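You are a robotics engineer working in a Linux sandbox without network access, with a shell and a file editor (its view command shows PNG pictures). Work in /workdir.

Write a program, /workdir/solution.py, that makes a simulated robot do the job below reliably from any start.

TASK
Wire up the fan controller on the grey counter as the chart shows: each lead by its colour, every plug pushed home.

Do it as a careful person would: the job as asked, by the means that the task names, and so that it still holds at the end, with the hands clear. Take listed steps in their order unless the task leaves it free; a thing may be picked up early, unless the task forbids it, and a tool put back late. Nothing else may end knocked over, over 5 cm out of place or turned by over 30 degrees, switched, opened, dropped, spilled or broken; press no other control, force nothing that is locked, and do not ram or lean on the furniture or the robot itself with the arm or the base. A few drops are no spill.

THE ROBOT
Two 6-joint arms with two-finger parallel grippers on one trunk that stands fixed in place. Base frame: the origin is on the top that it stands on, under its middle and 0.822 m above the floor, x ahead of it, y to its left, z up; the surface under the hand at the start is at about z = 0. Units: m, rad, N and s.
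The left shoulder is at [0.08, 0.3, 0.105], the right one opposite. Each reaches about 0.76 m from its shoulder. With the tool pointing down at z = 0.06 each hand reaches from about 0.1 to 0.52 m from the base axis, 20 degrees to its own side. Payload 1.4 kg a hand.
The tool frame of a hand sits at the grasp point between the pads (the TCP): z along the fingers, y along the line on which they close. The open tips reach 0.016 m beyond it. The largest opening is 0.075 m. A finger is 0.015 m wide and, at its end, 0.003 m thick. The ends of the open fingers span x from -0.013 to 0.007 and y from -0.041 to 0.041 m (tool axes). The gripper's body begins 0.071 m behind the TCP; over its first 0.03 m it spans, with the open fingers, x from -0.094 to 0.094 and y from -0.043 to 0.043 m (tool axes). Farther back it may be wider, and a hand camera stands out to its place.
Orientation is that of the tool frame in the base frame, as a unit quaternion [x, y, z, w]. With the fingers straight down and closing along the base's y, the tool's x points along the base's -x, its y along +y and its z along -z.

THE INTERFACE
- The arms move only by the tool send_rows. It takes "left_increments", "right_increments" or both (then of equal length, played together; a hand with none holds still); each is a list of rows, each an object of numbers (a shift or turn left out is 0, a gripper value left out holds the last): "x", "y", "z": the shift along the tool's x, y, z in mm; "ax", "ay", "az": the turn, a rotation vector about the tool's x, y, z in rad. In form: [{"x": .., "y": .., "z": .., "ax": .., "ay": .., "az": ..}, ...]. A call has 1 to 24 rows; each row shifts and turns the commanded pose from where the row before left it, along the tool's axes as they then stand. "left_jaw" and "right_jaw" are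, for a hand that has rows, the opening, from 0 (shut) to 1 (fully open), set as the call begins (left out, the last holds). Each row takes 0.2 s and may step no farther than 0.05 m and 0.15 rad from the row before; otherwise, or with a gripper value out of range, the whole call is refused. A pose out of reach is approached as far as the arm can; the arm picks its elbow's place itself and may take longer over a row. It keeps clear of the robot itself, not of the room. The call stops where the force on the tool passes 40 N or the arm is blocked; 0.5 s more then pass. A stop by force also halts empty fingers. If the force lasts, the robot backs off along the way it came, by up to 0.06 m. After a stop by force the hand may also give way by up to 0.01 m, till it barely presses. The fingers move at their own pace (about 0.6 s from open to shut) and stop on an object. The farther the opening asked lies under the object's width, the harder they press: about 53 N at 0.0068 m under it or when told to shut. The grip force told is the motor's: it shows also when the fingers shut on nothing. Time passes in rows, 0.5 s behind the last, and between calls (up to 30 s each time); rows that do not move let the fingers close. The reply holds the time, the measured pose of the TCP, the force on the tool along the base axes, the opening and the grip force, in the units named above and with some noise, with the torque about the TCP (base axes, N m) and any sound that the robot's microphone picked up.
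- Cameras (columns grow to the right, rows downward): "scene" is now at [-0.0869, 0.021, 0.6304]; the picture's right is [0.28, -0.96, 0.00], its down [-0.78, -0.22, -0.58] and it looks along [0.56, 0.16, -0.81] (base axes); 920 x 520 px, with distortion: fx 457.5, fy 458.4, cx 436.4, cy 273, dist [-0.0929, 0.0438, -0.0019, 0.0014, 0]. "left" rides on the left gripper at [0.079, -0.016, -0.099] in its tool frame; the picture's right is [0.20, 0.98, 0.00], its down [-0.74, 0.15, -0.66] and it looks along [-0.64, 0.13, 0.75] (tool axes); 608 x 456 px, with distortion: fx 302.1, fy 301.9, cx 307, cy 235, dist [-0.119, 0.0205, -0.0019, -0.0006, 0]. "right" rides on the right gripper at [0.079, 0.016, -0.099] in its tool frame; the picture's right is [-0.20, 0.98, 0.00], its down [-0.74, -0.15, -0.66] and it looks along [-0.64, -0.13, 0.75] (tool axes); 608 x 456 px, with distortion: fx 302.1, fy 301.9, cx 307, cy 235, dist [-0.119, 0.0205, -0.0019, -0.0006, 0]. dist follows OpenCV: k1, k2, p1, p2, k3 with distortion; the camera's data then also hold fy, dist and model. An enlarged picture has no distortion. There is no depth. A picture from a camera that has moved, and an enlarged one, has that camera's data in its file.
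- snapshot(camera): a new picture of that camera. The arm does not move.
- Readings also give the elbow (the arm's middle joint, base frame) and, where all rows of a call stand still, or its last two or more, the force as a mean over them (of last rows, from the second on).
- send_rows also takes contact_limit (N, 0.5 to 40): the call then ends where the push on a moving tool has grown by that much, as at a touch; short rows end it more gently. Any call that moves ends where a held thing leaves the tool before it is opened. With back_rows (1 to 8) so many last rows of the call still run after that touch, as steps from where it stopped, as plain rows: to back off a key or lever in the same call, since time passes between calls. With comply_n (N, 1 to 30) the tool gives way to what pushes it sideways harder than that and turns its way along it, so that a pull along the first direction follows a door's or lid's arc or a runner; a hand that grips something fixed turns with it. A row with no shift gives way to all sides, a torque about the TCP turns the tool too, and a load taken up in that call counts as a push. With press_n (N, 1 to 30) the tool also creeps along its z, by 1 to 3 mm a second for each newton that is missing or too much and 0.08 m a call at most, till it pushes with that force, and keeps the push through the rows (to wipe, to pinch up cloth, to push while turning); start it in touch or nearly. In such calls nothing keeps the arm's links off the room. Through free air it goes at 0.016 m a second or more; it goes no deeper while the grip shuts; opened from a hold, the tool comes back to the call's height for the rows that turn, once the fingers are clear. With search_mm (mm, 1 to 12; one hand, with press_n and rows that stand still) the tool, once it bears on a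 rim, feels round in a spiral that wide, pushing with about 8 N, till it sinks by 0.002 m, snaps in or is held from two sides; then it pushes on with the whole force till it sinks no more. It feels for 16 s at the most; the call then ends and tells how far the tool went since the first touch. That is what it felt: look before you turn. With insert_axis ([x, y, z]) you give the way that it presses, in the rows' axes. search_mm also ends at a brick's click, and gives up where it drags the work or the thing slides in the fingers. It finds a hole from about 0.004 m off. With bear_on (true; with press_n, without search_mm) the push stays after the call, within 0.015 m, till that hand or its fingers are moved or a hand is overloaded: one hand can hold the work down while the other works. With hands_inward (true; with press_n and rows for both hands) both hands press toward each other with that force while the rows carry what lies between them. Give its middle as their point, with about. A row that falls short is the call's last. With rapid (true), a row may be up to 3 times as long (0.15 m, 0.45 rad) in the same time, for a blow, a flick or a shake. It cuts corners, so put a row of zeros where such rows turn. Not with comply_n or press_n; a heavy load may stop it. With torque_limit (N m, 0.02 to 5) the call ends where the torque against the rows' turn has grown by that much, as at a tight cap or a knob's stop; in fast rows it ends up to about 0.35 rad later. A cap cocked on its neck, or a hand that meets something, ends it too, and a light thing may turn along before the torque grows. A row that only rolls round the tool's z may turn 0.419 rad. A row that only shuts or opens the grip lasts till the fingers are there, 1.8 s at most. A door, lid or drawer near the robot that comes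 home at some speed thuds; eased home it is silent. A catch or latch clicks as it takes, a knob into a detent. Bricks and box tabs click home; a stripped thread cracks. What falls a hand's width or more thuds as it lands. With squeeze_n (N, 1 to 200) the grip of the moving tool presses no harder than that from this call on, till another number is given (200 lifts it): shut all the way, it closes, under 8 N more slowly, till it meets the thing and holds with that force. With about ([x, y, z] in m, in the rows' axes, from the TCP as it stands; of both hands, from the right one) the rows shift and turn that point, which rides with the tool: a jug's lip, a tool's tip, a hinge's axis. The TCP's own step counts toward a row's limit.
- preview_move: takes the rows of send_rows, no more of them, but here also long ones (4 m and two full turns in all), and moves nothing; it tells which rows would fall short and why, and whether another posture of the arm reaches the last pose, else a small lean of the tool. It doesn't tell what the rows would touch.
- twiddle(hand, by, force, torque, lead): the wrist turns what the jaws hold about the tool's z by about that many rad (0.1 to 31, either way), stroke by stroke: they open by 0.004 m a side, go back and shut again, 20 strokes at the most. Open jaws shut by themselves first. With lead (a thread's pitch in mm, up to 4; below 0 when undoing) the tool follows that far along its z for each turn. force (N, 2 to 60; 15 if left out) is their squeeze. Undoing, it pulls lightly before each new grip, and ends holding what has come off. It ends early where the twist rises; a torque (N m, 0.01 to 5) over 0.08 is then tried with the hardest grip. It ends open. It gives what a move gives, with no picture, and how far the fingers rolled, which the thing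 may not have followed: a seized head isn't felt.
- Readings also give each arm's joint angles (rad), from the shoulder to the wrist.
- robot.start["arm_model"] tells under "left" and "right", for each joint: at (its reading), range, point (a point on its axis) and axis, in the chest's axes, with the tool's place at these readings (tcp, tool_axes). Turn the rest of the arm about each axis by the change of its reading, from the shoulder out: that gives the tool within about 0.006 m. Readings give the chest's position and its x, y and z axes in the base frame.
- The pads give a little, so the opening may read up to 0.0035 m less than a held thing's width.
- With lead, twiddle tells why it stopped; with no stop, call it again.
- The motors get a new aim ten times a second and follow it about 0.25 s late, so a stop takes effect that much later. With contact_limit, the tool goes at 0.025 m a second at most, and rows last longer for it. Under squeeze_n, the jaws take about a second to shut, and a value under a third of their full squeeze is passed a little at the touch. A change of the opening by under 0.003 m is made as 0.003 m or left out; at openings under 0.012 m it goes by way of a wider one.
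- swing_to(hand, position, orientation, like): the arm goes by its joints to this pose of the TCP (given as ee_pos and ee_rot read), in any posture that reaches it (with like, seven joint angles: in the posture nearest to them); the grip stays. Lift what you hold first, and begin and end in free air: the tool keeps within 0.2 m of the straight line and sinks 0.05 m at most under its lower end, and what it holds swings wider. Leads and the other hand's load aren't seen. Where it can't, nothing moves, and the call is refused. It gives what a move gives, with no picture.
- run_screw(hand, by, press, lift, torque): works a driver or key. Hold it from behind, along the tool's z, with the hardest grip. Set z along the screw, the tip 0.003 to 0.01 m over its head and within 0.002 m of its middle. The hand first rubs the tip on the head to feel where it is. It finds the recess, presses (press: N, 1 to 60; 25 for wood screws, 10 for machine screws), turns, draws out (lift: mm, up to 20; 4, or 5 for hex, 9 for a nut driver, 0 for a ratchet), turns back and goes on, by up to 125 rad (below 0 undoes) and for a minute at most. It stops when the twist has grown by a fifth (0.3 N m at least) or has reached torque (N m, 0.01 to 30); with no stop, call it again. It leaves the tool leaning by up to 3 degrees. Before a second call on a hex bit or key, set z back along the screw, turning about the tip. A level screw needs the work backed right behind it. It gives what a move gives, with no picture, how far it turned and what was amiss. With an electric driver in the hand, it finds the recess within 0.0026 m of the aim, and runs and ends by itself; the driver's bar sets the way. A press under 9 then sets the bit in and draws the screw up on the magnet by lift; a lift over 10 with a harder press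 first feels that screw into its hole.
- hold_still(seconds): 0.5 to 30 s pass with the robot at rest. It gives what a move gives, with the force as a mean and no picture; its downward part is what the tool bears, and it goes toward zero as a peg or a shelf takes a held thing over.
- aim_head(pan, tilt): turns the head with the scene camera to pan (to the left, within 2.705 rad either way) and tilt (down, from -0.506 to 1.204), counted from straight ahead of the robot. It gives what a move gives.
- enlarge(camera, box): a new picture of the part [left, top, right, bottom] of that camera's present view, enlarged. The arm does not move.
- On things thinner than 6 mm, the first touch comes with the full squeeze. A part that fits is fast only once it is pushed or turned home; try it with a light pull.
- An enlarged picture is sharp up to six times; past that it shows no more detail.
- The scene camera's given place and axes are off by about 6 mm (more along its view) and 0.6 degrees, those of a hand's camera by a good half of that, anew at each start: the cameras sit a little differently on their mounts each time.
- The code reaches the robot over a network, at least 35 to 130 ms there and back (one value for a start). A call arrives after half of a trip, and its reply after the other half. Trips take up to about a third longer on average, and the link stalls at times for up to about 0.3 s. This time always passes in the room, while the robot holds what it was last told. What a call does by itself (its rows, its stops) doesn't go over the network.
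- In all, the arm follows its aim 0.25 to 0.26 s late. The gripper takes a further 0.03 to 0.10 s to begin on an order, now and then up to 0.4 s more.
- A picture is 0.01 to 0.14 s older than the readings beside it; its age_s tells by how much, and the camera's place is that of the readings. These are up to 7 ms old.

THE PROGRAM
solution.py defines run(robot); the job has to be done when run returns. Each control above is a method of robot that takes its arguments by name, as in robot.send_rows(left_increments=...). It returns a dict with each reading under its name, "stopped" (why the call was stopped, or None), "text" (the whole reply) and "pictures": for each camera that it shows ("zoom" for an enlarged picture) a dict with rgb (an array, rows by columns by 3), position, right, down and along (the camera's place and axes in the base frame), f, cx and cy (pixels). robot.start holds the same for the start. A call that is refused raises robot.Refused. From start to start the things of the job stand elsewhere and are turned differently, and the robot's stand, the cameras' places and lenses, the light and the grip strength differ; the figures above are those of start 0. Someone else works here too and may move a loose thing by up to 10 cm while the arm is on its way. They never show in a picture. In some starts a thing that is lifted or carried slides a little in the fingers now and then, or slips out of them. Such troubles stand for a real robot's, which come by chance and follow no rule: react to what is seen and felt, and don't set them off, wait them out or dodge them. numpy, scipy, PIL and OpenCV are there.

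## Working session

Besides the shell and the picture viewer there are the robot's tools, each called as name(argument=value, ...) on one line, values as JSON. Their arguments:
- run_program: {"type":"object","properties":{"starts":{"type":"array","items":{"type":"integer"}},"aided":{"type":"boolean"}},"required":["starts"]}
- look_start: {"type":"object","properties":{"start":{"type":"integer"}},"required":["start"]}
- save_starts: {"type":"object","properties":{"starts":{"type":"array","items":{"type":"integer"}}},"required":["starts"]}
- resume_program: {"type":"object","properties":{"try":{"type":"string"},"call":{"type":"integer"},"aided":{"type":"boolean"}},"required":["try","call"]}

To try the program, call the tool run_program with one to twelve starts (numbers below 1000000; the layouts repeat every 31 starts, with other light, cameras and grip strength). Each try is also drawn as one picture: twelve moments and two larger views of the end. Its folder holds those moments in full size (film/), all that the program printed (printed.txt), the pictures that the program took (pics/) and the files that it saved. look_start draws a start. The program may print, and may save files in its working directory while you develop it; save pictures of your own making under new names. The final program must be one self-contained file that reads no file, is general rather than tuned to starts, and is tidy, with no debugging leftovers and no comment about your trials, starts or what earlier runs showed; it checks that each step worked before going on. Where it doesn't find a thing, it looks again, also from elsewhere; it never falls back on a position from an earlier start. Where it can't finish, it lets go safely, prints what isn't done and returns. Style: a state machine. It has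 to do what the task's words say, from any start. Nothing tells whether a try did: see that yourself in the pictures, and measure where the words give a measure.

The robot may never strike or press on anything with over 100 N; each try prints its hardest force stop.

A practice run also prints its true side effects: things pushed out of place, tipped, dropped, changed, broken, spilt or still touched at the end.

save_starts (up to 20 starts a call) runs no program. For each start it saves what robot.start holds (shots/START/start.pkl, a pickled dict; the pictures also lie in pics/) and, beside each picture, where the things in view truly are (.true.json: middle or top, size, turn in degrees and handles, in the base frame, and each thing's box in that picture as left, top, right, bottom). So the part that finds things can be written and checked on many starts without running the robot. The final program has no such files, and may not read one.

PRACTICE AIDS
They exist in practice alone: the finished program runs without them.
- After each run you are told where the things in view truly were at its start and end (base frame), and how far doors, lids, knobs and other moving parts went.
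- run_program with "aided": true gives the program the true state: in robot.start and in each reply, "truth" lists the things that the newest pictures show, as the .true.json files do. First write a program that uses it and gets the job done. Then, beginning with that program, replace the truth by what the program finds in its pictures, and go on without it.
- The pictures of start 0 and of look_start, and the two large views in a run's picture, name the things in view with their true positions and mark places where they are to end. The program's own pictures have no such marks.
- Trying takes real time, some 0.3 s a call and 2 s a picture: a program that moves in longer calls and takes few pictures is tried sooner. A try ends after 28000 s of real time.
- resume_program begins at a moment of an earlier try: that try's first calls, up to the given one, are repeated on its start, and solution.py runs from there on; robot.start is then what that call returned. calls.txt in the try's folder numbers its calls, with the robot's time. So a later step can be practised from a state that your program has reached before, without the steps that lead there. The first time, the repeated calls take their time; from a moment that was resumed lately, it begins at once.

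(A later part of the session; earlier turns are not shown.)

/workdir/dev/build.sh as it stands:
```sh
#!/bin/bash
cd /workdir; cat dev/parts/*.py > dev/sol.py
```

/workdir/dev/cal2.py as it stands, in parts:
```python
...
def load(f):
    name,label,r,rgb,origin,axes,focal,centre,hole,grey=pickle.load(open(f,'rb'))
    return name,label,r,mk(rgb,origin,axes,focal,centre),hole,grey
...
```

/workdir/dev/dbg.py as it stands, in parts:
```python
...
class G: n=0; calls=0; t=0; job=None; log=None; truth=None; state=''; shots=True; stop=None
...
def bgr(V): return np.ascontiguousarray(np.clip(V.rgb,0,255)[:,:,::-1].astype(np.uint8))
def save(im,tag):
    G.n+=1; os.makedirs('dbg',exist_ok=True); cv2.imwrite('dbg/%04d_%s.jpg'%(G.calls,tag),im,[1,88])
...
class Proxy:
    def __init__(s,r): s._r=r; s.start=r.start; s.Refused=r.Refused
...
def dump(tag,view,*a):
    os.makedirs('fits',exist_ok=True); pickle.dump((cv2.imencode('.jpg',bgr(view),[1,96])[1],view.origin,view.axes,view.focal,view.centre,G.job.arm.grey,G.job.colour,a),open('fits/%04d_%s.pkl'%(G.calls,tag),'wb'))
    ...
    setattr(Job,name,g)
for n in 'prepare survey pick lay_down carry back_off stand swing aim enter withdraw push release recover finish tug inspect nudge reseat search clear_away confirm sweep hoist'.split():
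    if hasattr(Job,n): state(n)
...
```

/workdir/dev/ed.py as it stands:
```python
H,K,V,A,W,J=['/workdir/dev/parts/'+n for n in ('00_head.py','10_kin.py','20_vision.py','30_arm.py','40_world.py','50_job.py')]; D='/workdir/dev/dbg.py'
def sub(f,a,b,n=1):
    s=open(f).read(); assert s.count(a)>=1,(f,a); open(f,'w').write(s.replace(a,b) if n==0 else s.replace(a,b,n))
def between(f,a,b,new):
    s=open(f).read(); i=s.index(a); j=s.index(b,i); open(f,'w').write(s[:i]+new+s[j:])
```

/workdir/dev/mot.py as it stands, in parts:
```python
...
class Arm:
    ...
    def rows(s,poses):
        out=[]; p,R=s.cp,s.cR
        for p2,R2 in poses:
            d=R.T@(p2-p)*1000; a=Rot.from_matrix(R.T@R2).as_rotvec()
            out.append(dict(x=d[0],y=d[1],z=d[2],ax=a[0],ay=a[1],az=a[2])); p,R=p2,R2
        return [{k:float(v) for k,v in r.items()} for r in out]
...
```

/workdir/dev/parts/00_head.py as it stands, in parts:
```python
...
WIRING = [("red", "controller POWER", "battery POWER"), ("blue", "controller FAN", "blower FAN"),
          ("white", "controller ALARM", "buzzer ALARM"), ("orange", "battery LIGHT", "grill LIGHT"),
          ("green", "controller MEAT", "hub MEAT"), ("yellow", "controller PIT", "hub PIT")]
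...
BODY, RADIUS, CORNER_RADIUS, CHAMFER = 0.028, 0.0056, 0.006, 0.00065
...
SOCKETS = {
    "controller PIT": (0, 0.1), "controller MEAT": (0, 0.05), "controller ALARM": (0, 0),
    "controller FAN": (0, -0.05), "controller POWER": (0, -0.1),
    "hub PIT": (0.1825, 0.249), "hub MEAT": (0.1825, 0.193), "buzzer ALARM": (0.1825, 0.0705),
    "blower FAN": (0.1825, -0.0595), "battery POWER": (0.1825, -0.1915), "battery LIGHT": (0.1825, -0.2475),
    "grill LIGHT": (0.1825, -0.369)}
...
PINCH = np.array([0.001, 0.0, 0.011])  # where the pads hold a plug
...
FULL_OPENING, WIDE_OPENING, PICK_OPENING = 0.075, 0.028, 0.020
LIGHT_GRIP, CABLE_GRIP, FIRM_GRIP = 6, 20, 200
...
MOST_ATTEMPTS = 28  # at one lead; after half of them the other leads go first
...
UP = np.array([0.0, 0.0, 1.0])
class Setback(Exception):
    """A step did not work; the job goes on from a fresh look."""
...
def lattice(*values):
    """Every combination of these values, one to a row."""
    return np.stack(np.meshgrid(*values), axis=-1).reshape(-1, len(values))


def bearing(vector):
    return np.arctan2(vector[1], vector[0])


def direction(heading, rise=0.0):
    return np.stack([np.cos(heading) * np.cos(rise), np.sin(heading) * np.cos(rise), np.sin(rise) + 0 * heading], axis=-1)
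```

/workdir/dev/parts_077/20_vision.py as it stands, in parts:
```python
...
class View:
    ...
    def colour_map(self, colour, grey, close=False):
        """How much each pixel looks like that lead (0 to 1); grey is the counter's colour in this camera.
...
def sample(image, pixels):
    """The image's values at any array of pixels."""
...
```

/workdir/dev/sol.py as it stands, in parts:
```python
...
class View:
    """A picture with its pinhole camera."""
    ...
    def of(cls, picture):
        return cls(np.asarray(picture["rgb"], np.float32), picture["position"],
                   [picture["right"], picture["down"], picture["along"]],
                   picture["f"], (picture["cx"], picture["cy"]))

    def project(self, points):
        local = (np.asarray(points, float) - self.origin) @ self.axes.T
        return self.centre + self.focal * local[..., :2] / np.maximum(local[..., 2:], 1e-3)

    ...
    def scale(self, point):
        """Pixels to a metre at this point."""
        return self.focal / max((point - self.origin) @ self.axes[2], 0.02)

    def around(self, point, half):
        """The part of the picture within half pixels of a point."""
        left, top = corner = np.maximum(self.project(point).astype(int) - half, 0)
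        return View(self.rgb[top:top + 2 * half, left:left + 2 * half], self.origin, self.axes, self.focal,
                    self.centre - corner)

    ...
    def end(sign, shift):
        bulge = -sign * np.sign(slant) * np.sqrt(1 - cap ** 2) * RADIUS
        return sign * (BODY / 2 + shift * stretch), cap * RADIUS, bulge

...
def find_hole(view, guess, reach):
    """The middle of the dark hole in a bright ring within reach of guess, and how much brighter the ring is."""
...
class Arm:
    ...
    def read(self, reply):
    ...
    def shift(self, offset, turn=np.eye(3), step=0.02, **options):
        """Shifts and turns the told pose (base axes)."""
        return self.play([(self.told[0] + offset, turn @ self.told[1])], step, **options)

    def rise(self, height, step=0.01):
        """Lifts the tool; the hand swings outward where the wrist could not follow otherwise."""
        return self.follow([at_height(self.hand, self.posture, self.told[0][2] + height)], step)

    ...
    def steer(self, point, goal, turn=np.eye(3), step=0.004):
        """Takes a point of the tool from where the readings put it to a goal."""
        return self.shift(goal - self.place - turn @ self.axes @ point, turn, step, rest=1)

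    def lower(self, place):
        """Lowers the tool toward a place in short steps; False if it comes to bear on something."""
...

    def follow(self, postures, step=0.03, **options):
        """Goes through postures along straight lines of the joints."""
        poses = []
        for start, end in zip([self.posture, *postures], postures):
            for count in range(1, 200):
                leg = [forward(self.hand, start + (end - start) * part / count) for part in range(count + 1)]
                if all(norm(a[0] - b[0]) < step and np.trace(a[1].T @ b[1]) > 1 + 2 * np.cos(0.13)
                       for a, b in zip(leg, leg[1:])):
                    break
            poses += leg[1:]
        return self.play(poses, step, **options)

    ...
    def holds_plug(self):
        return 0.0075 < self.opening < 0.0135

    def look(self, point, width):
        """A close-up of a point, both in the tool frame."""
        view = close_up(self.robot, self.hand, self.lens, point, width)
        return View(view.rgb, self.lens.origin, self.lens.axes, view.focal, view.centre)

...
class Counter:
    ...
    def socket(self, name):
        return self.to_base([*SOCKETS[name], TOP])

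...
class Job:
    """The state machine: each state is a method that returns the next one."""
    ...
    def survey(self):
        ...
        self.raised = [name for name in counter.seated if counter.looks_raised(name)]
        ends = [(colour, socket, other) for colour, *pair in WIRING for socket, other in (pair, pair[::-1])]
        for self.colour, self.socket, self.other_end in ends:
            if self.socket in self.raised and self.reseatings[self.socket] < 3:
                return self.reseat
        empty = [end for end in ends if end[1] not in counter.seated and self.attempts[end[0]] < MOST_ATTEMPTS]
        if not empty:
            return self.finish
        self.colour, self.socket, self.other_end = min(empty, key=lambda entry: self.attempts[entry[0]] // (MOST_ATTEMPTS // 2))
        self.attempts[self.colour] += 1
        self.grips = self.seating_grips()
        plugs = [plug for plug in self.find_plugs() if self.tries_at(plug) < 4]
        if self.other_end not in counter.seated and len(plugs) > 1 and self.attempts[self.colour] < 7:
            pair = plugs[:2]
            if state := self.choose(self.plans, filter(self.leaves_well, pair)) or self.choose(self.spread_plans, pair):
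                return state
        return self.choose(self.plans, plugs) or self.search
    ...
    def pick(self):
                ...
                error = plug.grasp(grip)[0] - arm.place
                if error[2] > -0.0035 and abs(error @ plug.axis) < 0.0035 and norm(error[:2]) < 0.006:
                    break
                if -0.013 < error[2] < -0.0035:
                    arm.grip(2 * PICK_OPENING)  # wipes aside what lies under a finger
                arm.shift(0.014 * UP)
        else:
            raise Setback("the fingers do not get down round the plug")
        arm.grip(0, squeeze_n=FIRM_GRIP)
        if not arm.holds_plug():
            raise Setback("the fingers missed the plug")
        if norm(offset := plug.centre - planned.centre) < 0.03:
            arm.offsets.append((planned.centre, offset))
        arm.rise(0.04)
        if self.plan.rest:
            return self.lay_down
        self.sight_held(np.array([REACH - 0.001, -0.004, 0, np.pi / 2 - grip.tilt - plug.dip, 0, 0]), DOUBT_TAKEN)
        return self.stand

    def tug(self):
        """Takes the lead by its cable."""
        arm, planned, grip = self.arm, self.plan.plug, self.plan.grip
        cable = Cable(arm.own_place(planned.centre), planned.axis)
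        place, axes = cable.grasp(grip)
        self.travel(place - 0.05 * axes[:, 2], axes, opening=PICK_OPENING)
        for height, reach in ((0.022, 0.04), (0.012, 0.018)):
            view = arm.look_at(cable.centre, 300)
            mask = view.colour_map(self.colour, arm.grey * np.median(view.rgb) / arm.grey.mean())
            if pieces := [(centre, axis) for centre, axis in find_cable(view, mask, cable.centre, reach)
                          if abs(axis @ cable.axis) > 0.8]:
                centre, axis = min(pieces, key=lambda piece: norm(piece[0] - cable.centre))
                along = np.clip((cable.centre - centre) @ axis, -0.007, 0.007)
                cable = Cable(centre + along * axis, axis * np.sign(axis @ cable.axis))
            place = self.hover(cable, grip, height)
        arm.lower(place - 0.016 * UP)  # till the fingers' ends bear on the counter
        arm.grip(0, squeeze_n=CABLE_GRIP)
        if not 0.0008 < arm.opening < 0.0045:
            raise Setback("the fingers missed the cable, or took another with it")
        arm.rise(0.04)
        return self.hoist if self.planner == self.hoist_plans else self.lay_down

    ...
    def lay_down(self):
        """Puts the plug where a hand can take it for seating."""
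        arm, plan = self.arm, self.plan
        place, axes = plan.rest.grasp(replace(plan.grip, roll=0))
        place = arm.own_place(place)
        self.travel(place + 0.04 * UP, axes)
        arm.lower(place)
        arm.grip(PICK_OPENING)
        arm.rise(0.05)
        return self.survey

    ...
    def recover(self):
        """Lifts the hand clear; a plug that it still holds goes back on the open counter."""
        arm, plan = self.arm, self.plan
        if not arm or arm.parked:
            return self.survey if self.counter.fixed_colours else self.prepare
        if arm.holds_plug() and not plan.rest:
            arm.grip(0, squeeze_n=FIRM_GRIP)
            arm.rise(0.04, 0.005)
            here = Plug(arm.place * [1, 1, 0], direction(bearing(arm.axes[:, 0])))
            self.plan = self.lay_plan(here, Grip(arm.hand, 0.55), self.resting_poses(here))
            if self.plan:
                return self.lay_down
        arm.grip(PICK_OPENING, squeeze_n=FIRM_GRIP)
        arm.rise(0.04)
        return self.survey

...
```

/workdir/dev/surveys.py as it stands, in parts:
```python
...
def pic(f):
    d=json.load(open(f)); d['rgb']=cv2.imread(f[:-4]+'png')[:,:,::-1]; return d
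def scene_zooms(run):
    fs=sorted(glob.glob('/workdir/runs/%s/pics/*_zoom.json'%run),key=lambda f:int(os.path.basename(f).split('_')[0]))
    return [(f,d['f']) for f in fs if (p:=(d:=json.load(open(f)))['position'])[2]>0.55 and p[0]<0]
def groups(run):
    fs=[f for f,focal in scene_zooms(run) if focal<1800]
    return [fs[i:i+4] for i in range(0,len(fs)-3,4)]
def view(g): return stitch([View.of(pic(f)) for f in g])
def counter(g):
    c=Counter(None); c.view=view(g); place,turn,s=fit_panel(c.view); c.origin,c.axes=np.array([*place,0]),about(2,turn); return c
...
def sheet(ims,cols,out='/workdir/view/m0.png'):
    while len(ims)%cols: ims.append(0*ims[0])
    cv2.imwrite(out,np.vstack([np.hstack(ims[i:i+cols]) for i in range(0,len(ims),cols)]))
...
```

View /workdir/view/m0.png

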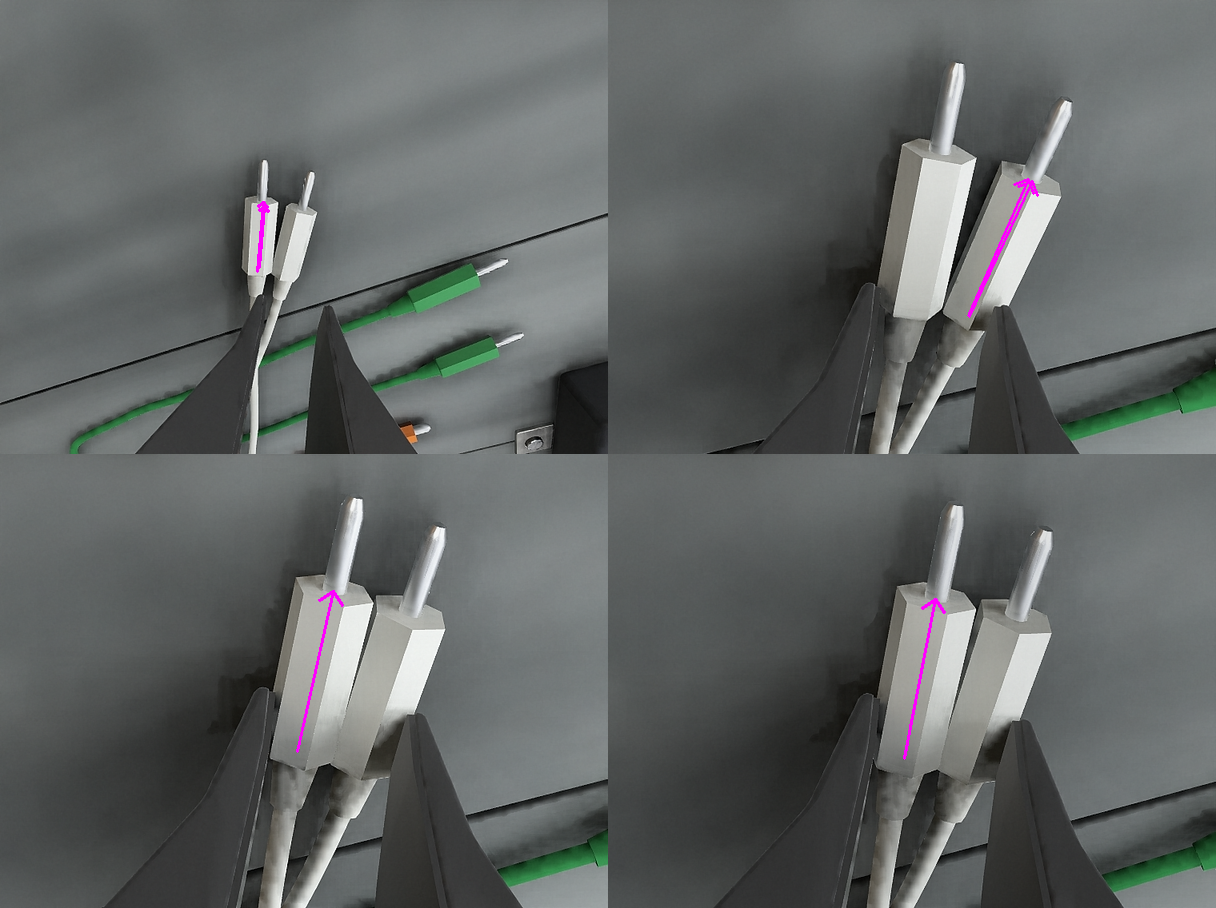

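```bash
cd /workdir; python - <<'E'
import sys; sys.path.insert(0,'dev')
from ed import *
sub(A,'''    def follow(self, postures''','''    def let_go(self):
        """Opens the fingers wider than whatever they hold."""
        self.grip(np.clip(self.opening + 0.008, PICK_OPENING, FULL_OPENING), squeeze_n=FIRM_GRIP)

    def follow(self, postures''')
sub(J,'''        arm.lower(place)
        arm.grip(PICK_OPENING)
''','''        arm.lower(place)
        arm.let_go()
''')
sub(J,'''        arm.grip(PICK_OPENING)
        arm.shift(-0.08''','''        arm.let_go()
        arm.shift(-0.08''')
sub(J,'''        arm.grip(PICK_OPENING, squeeze_n=FIRM_GRIP)
''','''        arm.let_go()
''')
sub(J,'''        arm.grip(0, squeeze_n=FIRM_GRIP)
        if not arm.holds_plug():
            raise Setback("the fingers missed the plug")
        if norm(offset''','''        arm.grip(0, squeeze_n=FIRM_GRIP)
        if arm.opening > 3 * RADIUS:
            return self.separate
        if not arm.holds_plug():
            raise Setback("the fingers missed the plug")
        if norm(offset''')
sub(J,'''    def tug(self):''','''    def separate(self):
        """Lets go of two plugs that were taken together, sets the shut fingers between them and wipes them apart."""
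        arm, place = self.arm, self.arm.place
        arm.let_go()
        arm.shift(0.022 * UP, step=0.008)
        arm.grip(0)
        arm.steer(np.zeros(3), place + 0.014 * UP)
        arm.lower(place - 0.004 * UP)
        arm.grip(2 * WIDE_OPENING)
        arm.rise(0.04)
        return self.survey

    def tug(self):''')
sub(J,'''        self.colour, self.socket, self.other_end = min(empty, key=lambda entry: self.attempts[entry[0]] // (MOST_ATTEMPTS // 2))''','''        self.colour, self.socket, self.other_end = min(empty, key=lambda end: 2 * self.attempts[end[0]] // MOST_ATTEMPTS)''')
sub(D,"confirm sweep hoist'","confirm sweep hoist separate'")
E
sh dev/build.sh; cat > solution.py <<'E'
import sys; sys.path.insert(0,'/workdir/dev'); import dbg, pickle, numpy as np
from dbg import *
def run(robot):
    G.log=open('log.txt','w'); robot=Proxy(robot); robot.start=dict(robot.start); s0=pickle.load(open('/workdir/shots/0/start.pkl','rb'))
    job=Job.__new__(Job); st=robot.start; robot.start=s0; job.__init__(robot); G.job=job; G.shots=()
    for a in job.arms.values(): a.read(st); a.told=a.place-0.003*UP,a.axes
    arm=job.arm=job.arms['left']; print(arm.opening,arm.place)
    grip=arm.grip
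    def g(*a,**k):
        grip(*a,**k); save(bgr(arm.look(PINCH,260)),'hand')
    arm.grip=g
    job.separate(); save(bgr(arm.look(PINCH+[0,0,0.03],400)),'hand')
E
```

```text
(no output)
```

```bash
cd /workdir; cat dev/ends.py; cat > dev/crops.py <<'E'
"""collects all socket close-ups of self-contained runs -> dev/crops_RUN.pkl"""
import sys,json,glob,pickle,os; sys.path.insert(0,'/workdir/dev')
from sol import *
E
ls runs | tail -30 | tr '\n' ' '
```

```text
"""dev: the last close-up of every socket of these runs"""
import sys; sys.path.insert(0,'/workdir/dev')
from surveys import *
ims=[]
for run in sys.argv[1:]:
    gs=groups(run); c=counter(gs[0]); zs=scene_zooms(run); last=[View.of(pic(f)) for f,_ in zs[[f for f,_ in zs].index(gs[-1][-1])+1:]]
    for n in SOCKETS:
        p=c.socket(n)+0.01*UP
        v=min(last,key=lambda v:norm(v.project(p)-np.array(v.rgb.shape[1::-1])/2)); u=v.project(p).astype(int); h=int(0.018*v.scale(p))
        ok=norm(u-np.array(v.rgb.shape[1::-1])/2)<60 or (h<u[0]<v.rgb.shape[1]-h and h<u[1]<v.rgb.shape[0]-h)
        im=cv2.resize(np.clip(v.rgb[u[1]-h:u[1]+h,u[0]-h:u[0]+h,::-1],0,255).astype(np.uint8),(132,132),interpolation=cv2.INTER_AREA) if ok else np.zeros((132,132,3),np.uint8)
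        if n=='controller PIT': cv2.putText(im,run[-3:],(3,15),0,0.5,(0,255,255),1)
        ims.append(im)
sheet(ims,12)
074_start250 074_start251 074_start252 074_start253 074_start254 074_start255 074_start256 074_start273 075_start257 075_start258 075_start259 075_start260 075_start261 075_start262 075_start263 075_start264 075_start265 075_start266 076_start263 076_start273 077_start267 077_start268 077_start269 077_start270 077_start271 077_start272 077_start274 077_start275 077_start276 077_start277 
```

```bash
cd /workdir; cat dev/surveys.py; cat > dev/crops.py <<'E'
"""collects all socket close-ups of self-contained runs -> dev/crops/RUN.pkl"""
import sys,os,pickle; sys.path.insert(0,'/workdir/dev')
from surveys import *
os.makedirs('dev/crops',exist_ok=True)
for run in sys.argv[1:]:
    gs=groups(run); c=counter(gs[0]); zs=scene_zooms(run); ingroup={f for g in gs for f in g}; out=[]; holes={}
    for f,_ in zs:
        if f in ingroup: continue
        v=View.of(pic(f)); mid=np.array(v.rgb.shape[1::-1])/2
        n=min(SOCKETS,key=lambda n:norm(v.project(c.socket(n)+0.01*UP)-mid)); p=c.socket(n)+0.01*UP
        if norm(v.project(p)-mid)>60: continue
        v=v.around(p,int(0.03*v.scale(p)))
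        if n not in holes: holes[n]=find_hole(v,c.socket(n),0.01)[0]; continue
        out.append((n,int(os.path.basename(f).split('_')[0]),np.clip(v.rgb,0,255).astype(np.uint8),v.origin,v.axes,v.focal,v.centre,holes[n],c.grey))
    pickle.dump(out,open('dev/crops/%s.pkl'%run,'wb')); print(run,len(out),flush=True)
E
nohup python dev/crops.py 077_start271 077_start267 077_start269 077_start270 077_start272 077_start274 077_start275 077_start276 077_start277 > dev/crops.log 2>&1 &
```

```text
"""dev: the survey mosaics of a run folder"""
import sys,glob,json,os; sys.path.insert(0,'/workdir/dev')
import numpy as np, cv2, sol
from sol import *
def pic(f):
    d=json.load(open(f)); d['rgb']=cv2.imread(f[:-4]+'png')[:,:,::-1]; return d
def scene_zooms(run):
    fs=sorted(glob.glob('/workdir/runs/%s/pics/*_zoom.json'%run),key=lambda f:int(os.path.basename(f).split('_')[0]))
    return [(f,d['f']) for f in fs if (p:=(d:=json.load(open(f)))['position'])[2]>0.55 and p[0]<0]
def groups(run):
    fs=[f for f,focal in scene_zooms(run) if focal<1800]
    return [fs[i:i+4] for i in range(0,len(fs)-3,4)]
def view(g): return stitch([View.of(pic(f)) for f in g])
def counter(g):
    c=Counter(None); c.view=view(g); place,turn,s=fit_panel(c.view); c.origin,c.axes=np.array([*place,0]),about(2,turn); return c
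def crop(c,v,name,w=36,up=62,down=26,k=3):
    u=v.project(c.socket(name)).astype(int)
    return cv2.resize(np.clip(v.rgb[u[1]-up:u[1]+down,u[0]-w:u[0]+w,::-1],0,255).astype(np.uint8),None,fx=k,fy=k,interpolation=cv2.INTER_CUBIC)
def sheet(ims,cols,out='/workdir/view/m0.png'):
    while len(ims)%cols: ims.append(0*ims[0])
    cv2.imwrite(out,np.vstack([np.hstack(ims[i:i+cols]) for i in range(0,len(ims),cols)]))
if __name__=='__main__':
    gs=groups(sys.argv[1]); c=counter(gs[0]); ims=[]
    for g in gs[int(sys.argv[3]):int(sys.argv[4])]:
        im=crop(c,view(g),sys.argv[2]); cv2.putText(im,os.path.basename(g[0])[:4],(3,15),0,0.5,(0,255,255),1); ims.append(im)
    print(len(gs)); sheet(ims,7)
```

resume_program(try="077_start268", call=482)

```text
start 268: the program ran to its end; ended at 658 s after 12 calls; force stops 0; side effects: none; picture: runs/078_start268/film.png
truly, at the start (base frame, m): yellow lead middle [0.369, 0.461, 0.002]; yellow plug middle [0.355, 0.329, 0.006], turned -177.0 degrees; yellow plug middle [0.399, 0.331, 0.006], turned 3.0 degrees; green lead middle [0.269, -0.175, 0.002]; green plug middle [0.227, -0.048, 0.006], turned -171.0 degrees; green plug middle [0.27, -0.041, 0.006], turned 9.0 degrees; white lead middle [0.446, -0.166, 0.002]; white plug middle [0.403, -0.04, 0.006], turned -171.0 degrees; white plug middle [0.447, -0.033, 0.006], turned 9.0 degrees; blue lead middle [0.197, 0.326, 0.002]; blue plug middle [0.119, 0.22, 0.006], turned 153.0 degrees; blue plug middle [0.158, 0.2, 0.006], turned 153.0 degrees; red lead middle [0.188, 0.195, 0.002]; red plug middle [0.155, 0.068, 0.006], turned -155.0 degrees; red plug middle [0.195, 0.087, 0.006], turned -155.0 degrees; orange lead middle [0.345, -0.218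, 0.002]
truly, at the end (base frame, m): yellow lead middle [0.369, 0.461, 0.002]; yellow plug middle [0.355, 0.329, 0.006], turned -177.0 degrees; yellow plug middle [0.399, 0.331, 0.006], turned 3.0 degrees; green lead middle [0.269, -0.175, 0.002]; green plug middle [0.227, -0.048, 0.006], turned 166.0 degrees; green plug middle [0.27, -0.041, 0.006], turned 9.0 degrees; white lead middle [0.286, -0.168, 0.007]; white plug middle [0.2, -0.075, 0.006], turned 1.0 degrees; white plug middle [0.172, -0.102, 0.007], turned -26.0 degrees; blue lead middle [0.441, -0.001, 0.108]; blue plug middle [0.52, 0.07, 0.054], turned 116.0 degrees; red lead middle [0.429, 0.013, 0.072]; red plug middle [0.52, -0.062, 0.054], turned -175.0 degrees; orange lead middle [0.345, -0.218, 0.002]; orange plug middle [0.318, -0.09, 0.006], turned -178.0 degrees; orange plug middle [0.362, -0.089, 0.006], turned 3.0 degrees
0.0205 [ 0.2 -0.1  0. ]
```

```bash
cd /workdir; cat runs/078_start268/log.txt | cut -c1-150; cat dev/crops.log; python - <<'E'
import sys,glob,cv2; sys.path.insert(0,'dev')
from surveys import sheet
sheet([cv2.imread(f) for f in sorted(glob.glob('runs/078_start268/dbg/*.jpg'))],2)
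E
```

```text
   0    0  321 == separate None None left
   1  648  322      . send_ l 4 {'squeeze_n': 200, 'left_jaw': np.float64(0.38)} p [ 173.4 -125.2   22.4] F [ 2.4  2.9 14.2] w 28.1 
   3  650  323      . send_ l 3  p [ 176.8 -137.1   33.8] F [-1.5  2.2  0.5] w 28.4 
   4  652  324      . send_ l 4 {'left_jaw': 0.0} p [ 176.6 -138.    35.4] F [ 0.2 -0.1  1.1] w 0.0 
   6  653  325      . send_ l 4  p [ 172.9 -131.8   34.9] F [ 1.9 -2.9  5.4] w 0.0 
   7  654  326      . send_ l 1  p [ 172.3 -131.5   34.4] F [ 2.8 -3.7  8.8] w 0.0 
   8  655  326      . send_ l 1  p [ 172.1 -131.4   33.9] F [ 2.4 -2.9 11.6] w 0.0 
   9  656  327      . send_ l 4 {'left_jaw': 0.747} p [ 169.2 -127.5   29.9] F [-0.4 -0.1 -0.1] w 55.8 
  11  658  328      . send_ l 5  p [ 170.  -126.7   65.1] F [ 0.3 -0.5 -1.3] w 55.8 
077_start271 254
077_start267 110
077_start269 122
077_start270 148
077_start272 112
077_start274 302
077_start275 122
077_start276 130
077_start277 136
```

View /workdir/view/m0.png

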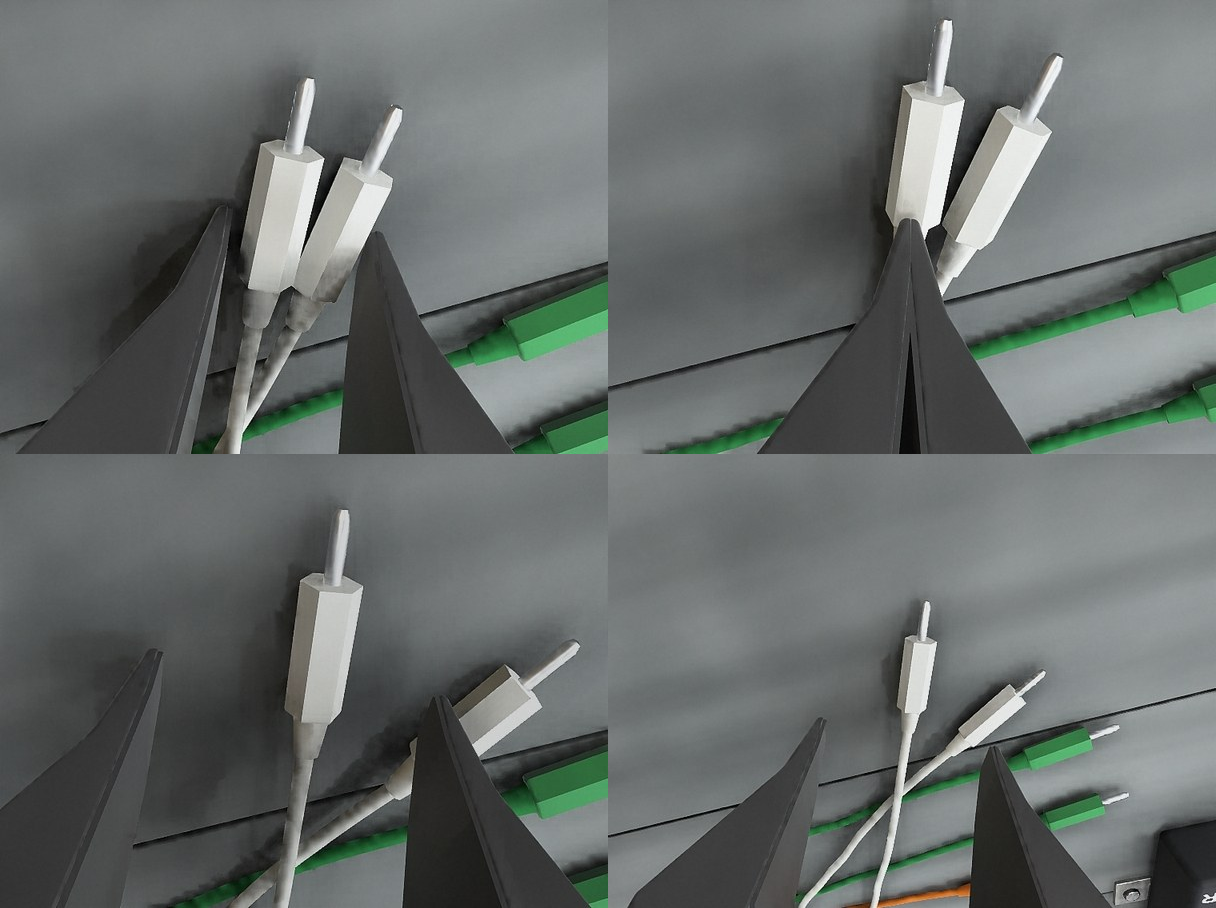

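```bash
cd /workdir; sed -n 40,60p dev/parts/20_vision.py; cat > dev/foot.py <<'E'
import sys,glob,pickle; sys.path.insert(0,'/workdir/dev')
from surveys import *
COL={s:c for c,*p in WIRING for s in p}
def foot(view,hole,grey,colour):
    toward,along=direction(bearing(view.origin-hole)),np.arange(-0.006,0.0091,0.0002)
    points=hole+along[:,None,None]*toward+np.linspace(-0.003,0.003,13)[:,None]*np.cross(UP,toward)
    rgb=sample(view.rgb/grey,view.project(points))
    sat=1-rgb.min(axis=2)/np.maximum(rgb.max(axis=2),1e-3)
    mask=sample(view.colour_map(colour,grey,True),view.project(points))
    sight=view.origin-hole
    return (along[0]+mask.mean(axis=1).sum()*0.0002), norm(sight[:2])/sight[2], mask
def load(run):
    for n,k,rgb,o,ax,f,c,hole,grey in pickle.load(open('dev/crops/%s.pkl'%run,'rb')):
        yield n,k,View(rgb.astype(np.float32),o,ax,f,c),hole,grey
if __name__=='__main__':
    for f in sorted(glob.glob('dev/crops/*.pkl')):
        run=os.path.basename(f)[:-4]; rows={}
        for n,k,v,hole,grey in load(run):
            if COL[n]!='white': x,t,_=foot(v,hole,grey,COL[n]); rows.setdefault(n,[]).append(round(x*1000,1)); rows[n+'_t']=t
        for n in SOCKETS:
            if n in rows: 
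                r=rows[n]; r=[x for i,x in enumerate(r) if i==0 or abs(x-r[i-1])>0.25 or i==len(r)-1]
                print(run[-3:],n.ljust(17),'%.2f'%rows[n+'_t'],*r)
E
python dev/foot.py
```

```text
    def colour_map(self, colour, grey, close=False):
        """How much each pixel looks like that lead (0 to 1); grey is the counter's colour in this camera.

        In a close view white may be shaded: every grey counts as 1 and what is brighter than its surroundings as 2.
        """
        rgb = np.minimum(cv2.GaussianBlur(self.rgb, (0, 0), 0.7) / grey, 255 / grey.max()).astype(np.float32)
        hue, saturation, value = cv2.split(cv2.cvtColor(rgb, cv2.COLOR_RGB2HSV))
        if colour == "white":
            if close:
                return (ramp(value, 0.15, 0.3) * ramp(saturation, 0.45, 0.3)
                        * (1 + ramp(value / np.median(value), 1.15, 1.45)))
            brightness = rgb.mean(axis=2)
            sheen = np.maximum(cv2.medianBlur(np.minimum(80 * brightness, 255).astype(np.uint8), 71) / np.float32(80), 1)
            return ramp(brightness / sheen, 1.13, 1.32) * ramp(saturation, 0.30, 0.20)
        low, high = HUES[colour]
        hue = (hue + 60) % 360 - 60
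        if colour == "orange" and close:
            high += 11 * ramp(self.rgb[..., 0], 232, 244)  # where red is at its limit, orange looks yellowish
        return (ramp(hue, low - 3, low + 2) * ramp(hue, high + 3, high - 2)
                * ramp(saturation * np.maximum(value, 1), 0.2, 0.4) * ramp(value, 0.2, 0.4))
Traceback (most recent call last):
  File "/workdir/dev/foot.py", line 19, in <module>
    if COL[n]!='white': x,t,_=foot(v,hole,grey,COL[n]); rows.setdefault(n,[]).append(round(x*1000,1)); rows[n+'_t']=t
                              ~~~~^^^^^^^^^^^^^^^^^^^^
  File "/workdir/dev/foot.py", line 7, in foot
    rgb=sample(view.rgb/grey,view.project(points))
               ~~~~~~~~^~~~~
TypeError: unsupported operand type(s) for /: 'float' and 'NoneType'
```

```bash
cd /workdir; python - <<'E'
import sys,pickle,glob; sys.path.insert(0,'dev')
from surveys import *
for f in glob.glob('dev/crops/*.pkl'):
    run=os.path.basename(f)[:-4]; v=view(groups(run)[0]); bare=lattice(np.linspace(0.1, 0.45, 40), np.linspace(-0.2, 0.2, 40), [0])
    grey=np.median(sample(v.rgb,v.project(bare)),axis=0); d=pickle.load(open(f,'rb')); pickle.dump([(*x[:-1],grey) for x in d],open(f,'wb'))
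E
python dev/foot.py
```

```text
267 controller PIT    0.82 5.5 5.5
267 controller MEAT   0.78 5.3 5.3
267 controller FAN    0.74 5.6 5.5
267 controller POWER  0.73 5.8 5.7
267 hub PIT           1.22 6.0
267 hub MEAT          1.17 5.4 3.1
267 blower FAN        1.05 -1.1 -1.1
267 battery POWER     1.05 6.0 6.0
267 battery LIGHT     1.06 6.1 6.1
267 grill LIGHT       1.12 5.9 5.9
269 controller PIT    0.80 5.3 5.4
269 controller MEAT   0.77 5.0 5.0
269 controller FAN    0.73 5.4 5.3
269 controller POWER  0.72 5.6 5.7
269 hub PIT           1.19 8.6
269 hub MEAT          1.15 5.1 5.1
269 blower FAN        1.03 -2.8 -2.2 -2.2
269 battery POWER     1.04 6.0 6.1
269 battery LIGHT     1.05 6.0 6.1
269 grill LIGHT       1.12 6.1 6.1
270 controller PIT    0.89 5.7 5.8
270 controller MEAT   0.84 3.0 4.0 -1.6 -1.4 5.2 5.2
270 controller FAN    0.76 5.6 4.9 4.7 5.0 -1.1 -1.9 5.3 5.3
270 controller POWER  0.74 5.6 9.0 7.3 5.8
270 hub PIT           1.28 5.6 5.7
270 hub MEAT          1.23 4.9 4.9
270 blower FAN        1.05 5.8 5.8
270 battery POWER     1.03 5.7
270 battery LIGHT     1.03 5.8 5.7
270 grill LIGHT       1.06 5.8 5.8
271 controller PIT    0.76 4.7 4.1 4.6 4.9
271 controller MEAT   0.72 4.8 4.8
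271 controller FAN    0.65 5.2 4.4 4.1
271 controller POWER  0.63 5.4 5.4
271 hub PIT           1.15 5.7 5.6
271 hub MEAT          1.10 4.9 5.4 5.4
271 blower FAN        0.94 4.8
271 battery POWER     0.93 5.4 5.6
271 battery LIGHT     0.95 5.5 5.5
271 grill LIGHT       1.00 5.2 5.3
272 controller PIT    0.81 5.6 5.5
272 controller MEAT   0.78 4.9 5.0
272 controller FAN    0.73 5.5 5.5
272 controller POWER  0.73 5.6 5.6
272 hub PIT           1.20 6.0
272 hub MEAT          1.16 4.9 3.3
272 blower FAN        1.03 4.9 4.9
272 battery POWER     1.04 5.8 5.8
272 battery LIGHT     1.05 6.0 5.9
272 grill LIGHT       1.11 6.0 6.0
274 controller PIT    0.71 5.6 5.5
274 controller MEAT   0.67 -1.5 5.1 3.1 5.0 4.3 4.7 4.8
274 controller FAN    0.63 5.5 5.4
274 controller POWER  0.62 5.5 5.4
274 hub PIT           1.10 5.0
274 hub MEAT          1.05 4.9 4.9
274 blower FAN        0.92 5.6 5.6
274 battery POWER     0.93 5.6 -2.0 5.7 -2.1 5.7 5.7
274 battery LIGHT     0.95 5.6 5.7
274 grill LIGHT       1.02 7.4 7.4
275 controller PIT    0.81 5.7 5.7
275 controller MEAT   0.78 5.1 5.3
275 controller FAN    0.73 5.6 4.8 4.8
275 controller POWER  0.72 5.6 5.7
275 hub PIT           1.21 5.9
275 hub MEAT          1.16 5.3 5.3
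275 blower FAN        1.04 5.4 5.4
275 battery POWER     1.04 5.9 2.7 5.9 5.9
275 battery LIGHT     1.06 6.0 5.9
275 grill LIGHT       1.12 6.1 6.1
276 controller PIT    0.90 5.6 5.7
276 controller MEAT   0.85 5.2 5.2 5.2
276 controller FAN    0.78 5.4 5.4
276 controller POWER  0.75 5.7 5.5
276 hub PIT           1.29 5.9
276 hub MEAT          1.24 5.2 5.2
276 blower FAN        1.06 5.6 5.6
276 battery POWER     1.03 5.8 5.8
276 battery LIGHT     1.03 5.8 5.9
276 grill LIGHT       1.06 5.9 5.9
277 controller PIT    0.82 1.0 1.4
277 controller MEAT   0.79 5.4 5.0 8.2 5.2 5.2
277 controller FAN    0.74 5.6 5.6
277 controller POWER  0.73 5.7 5.6
277 hub PIT           1.21 5.7
277 hub MEAT          1.17 5.2 5.2
277 blower FAN        1.05 5.6 5.6
277 battery POWER     1.05 5.8 5.8
277 battery LIGHT     1.07 5.7 5.8
277 grill LIGHT       1.13 6.0 6.0
```

```bash
cd /workdir; cat > dev/footv.py <<'E'
import sys; sys.path.insert(0,'/workdir/dev')
from foot import *
def tile(v,hole,txt):
    u=v.project(hole).astype(int); h=48
    im=cv2.resize(np.clip(v.rgb[u[1]-h:u[1]+h,u[0]-h:u[0]+h,::-1],0,255).astype(np.uint8),None,fx=2,fy=2,interpolation=cv2.INTER_CUBIC); cv2.putText(im,txt,(3,15),0,0.45,(0,255,255),1); return im
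if __name__=='__main__':
  ims=[]
  for run,name in (('271','controller FAN'),('275','controller FAN'),('270','controller FAN'),('272','blower FAN'),('271','blower FAN'),('267','blower FAN'),('269','blower FAN'),('277','controller PIT'),('272','hub MEAT'),('267','hub MEAT'),('271','controller PIT'),('274','controller MEAT'),('274','grill LIGHT'),('275','battery POWER'),('274','battery POWER')):
    last=None
    for n,k,v,hole,grey in load('077_start'+run):
        if n==name:
            x=foot(v,hole,grey,COL[n])[0]*1000
            if last is None or abs(x-last)>0.3: ims.append(tile(v,hole,'%s %s %d %.1f'%(run,n[:2]+n.split()[1],k,x))); last=x
  print(len(ims)); sheet(ims[:48],8)
E
python dev/footv.py
```

```text
40
```

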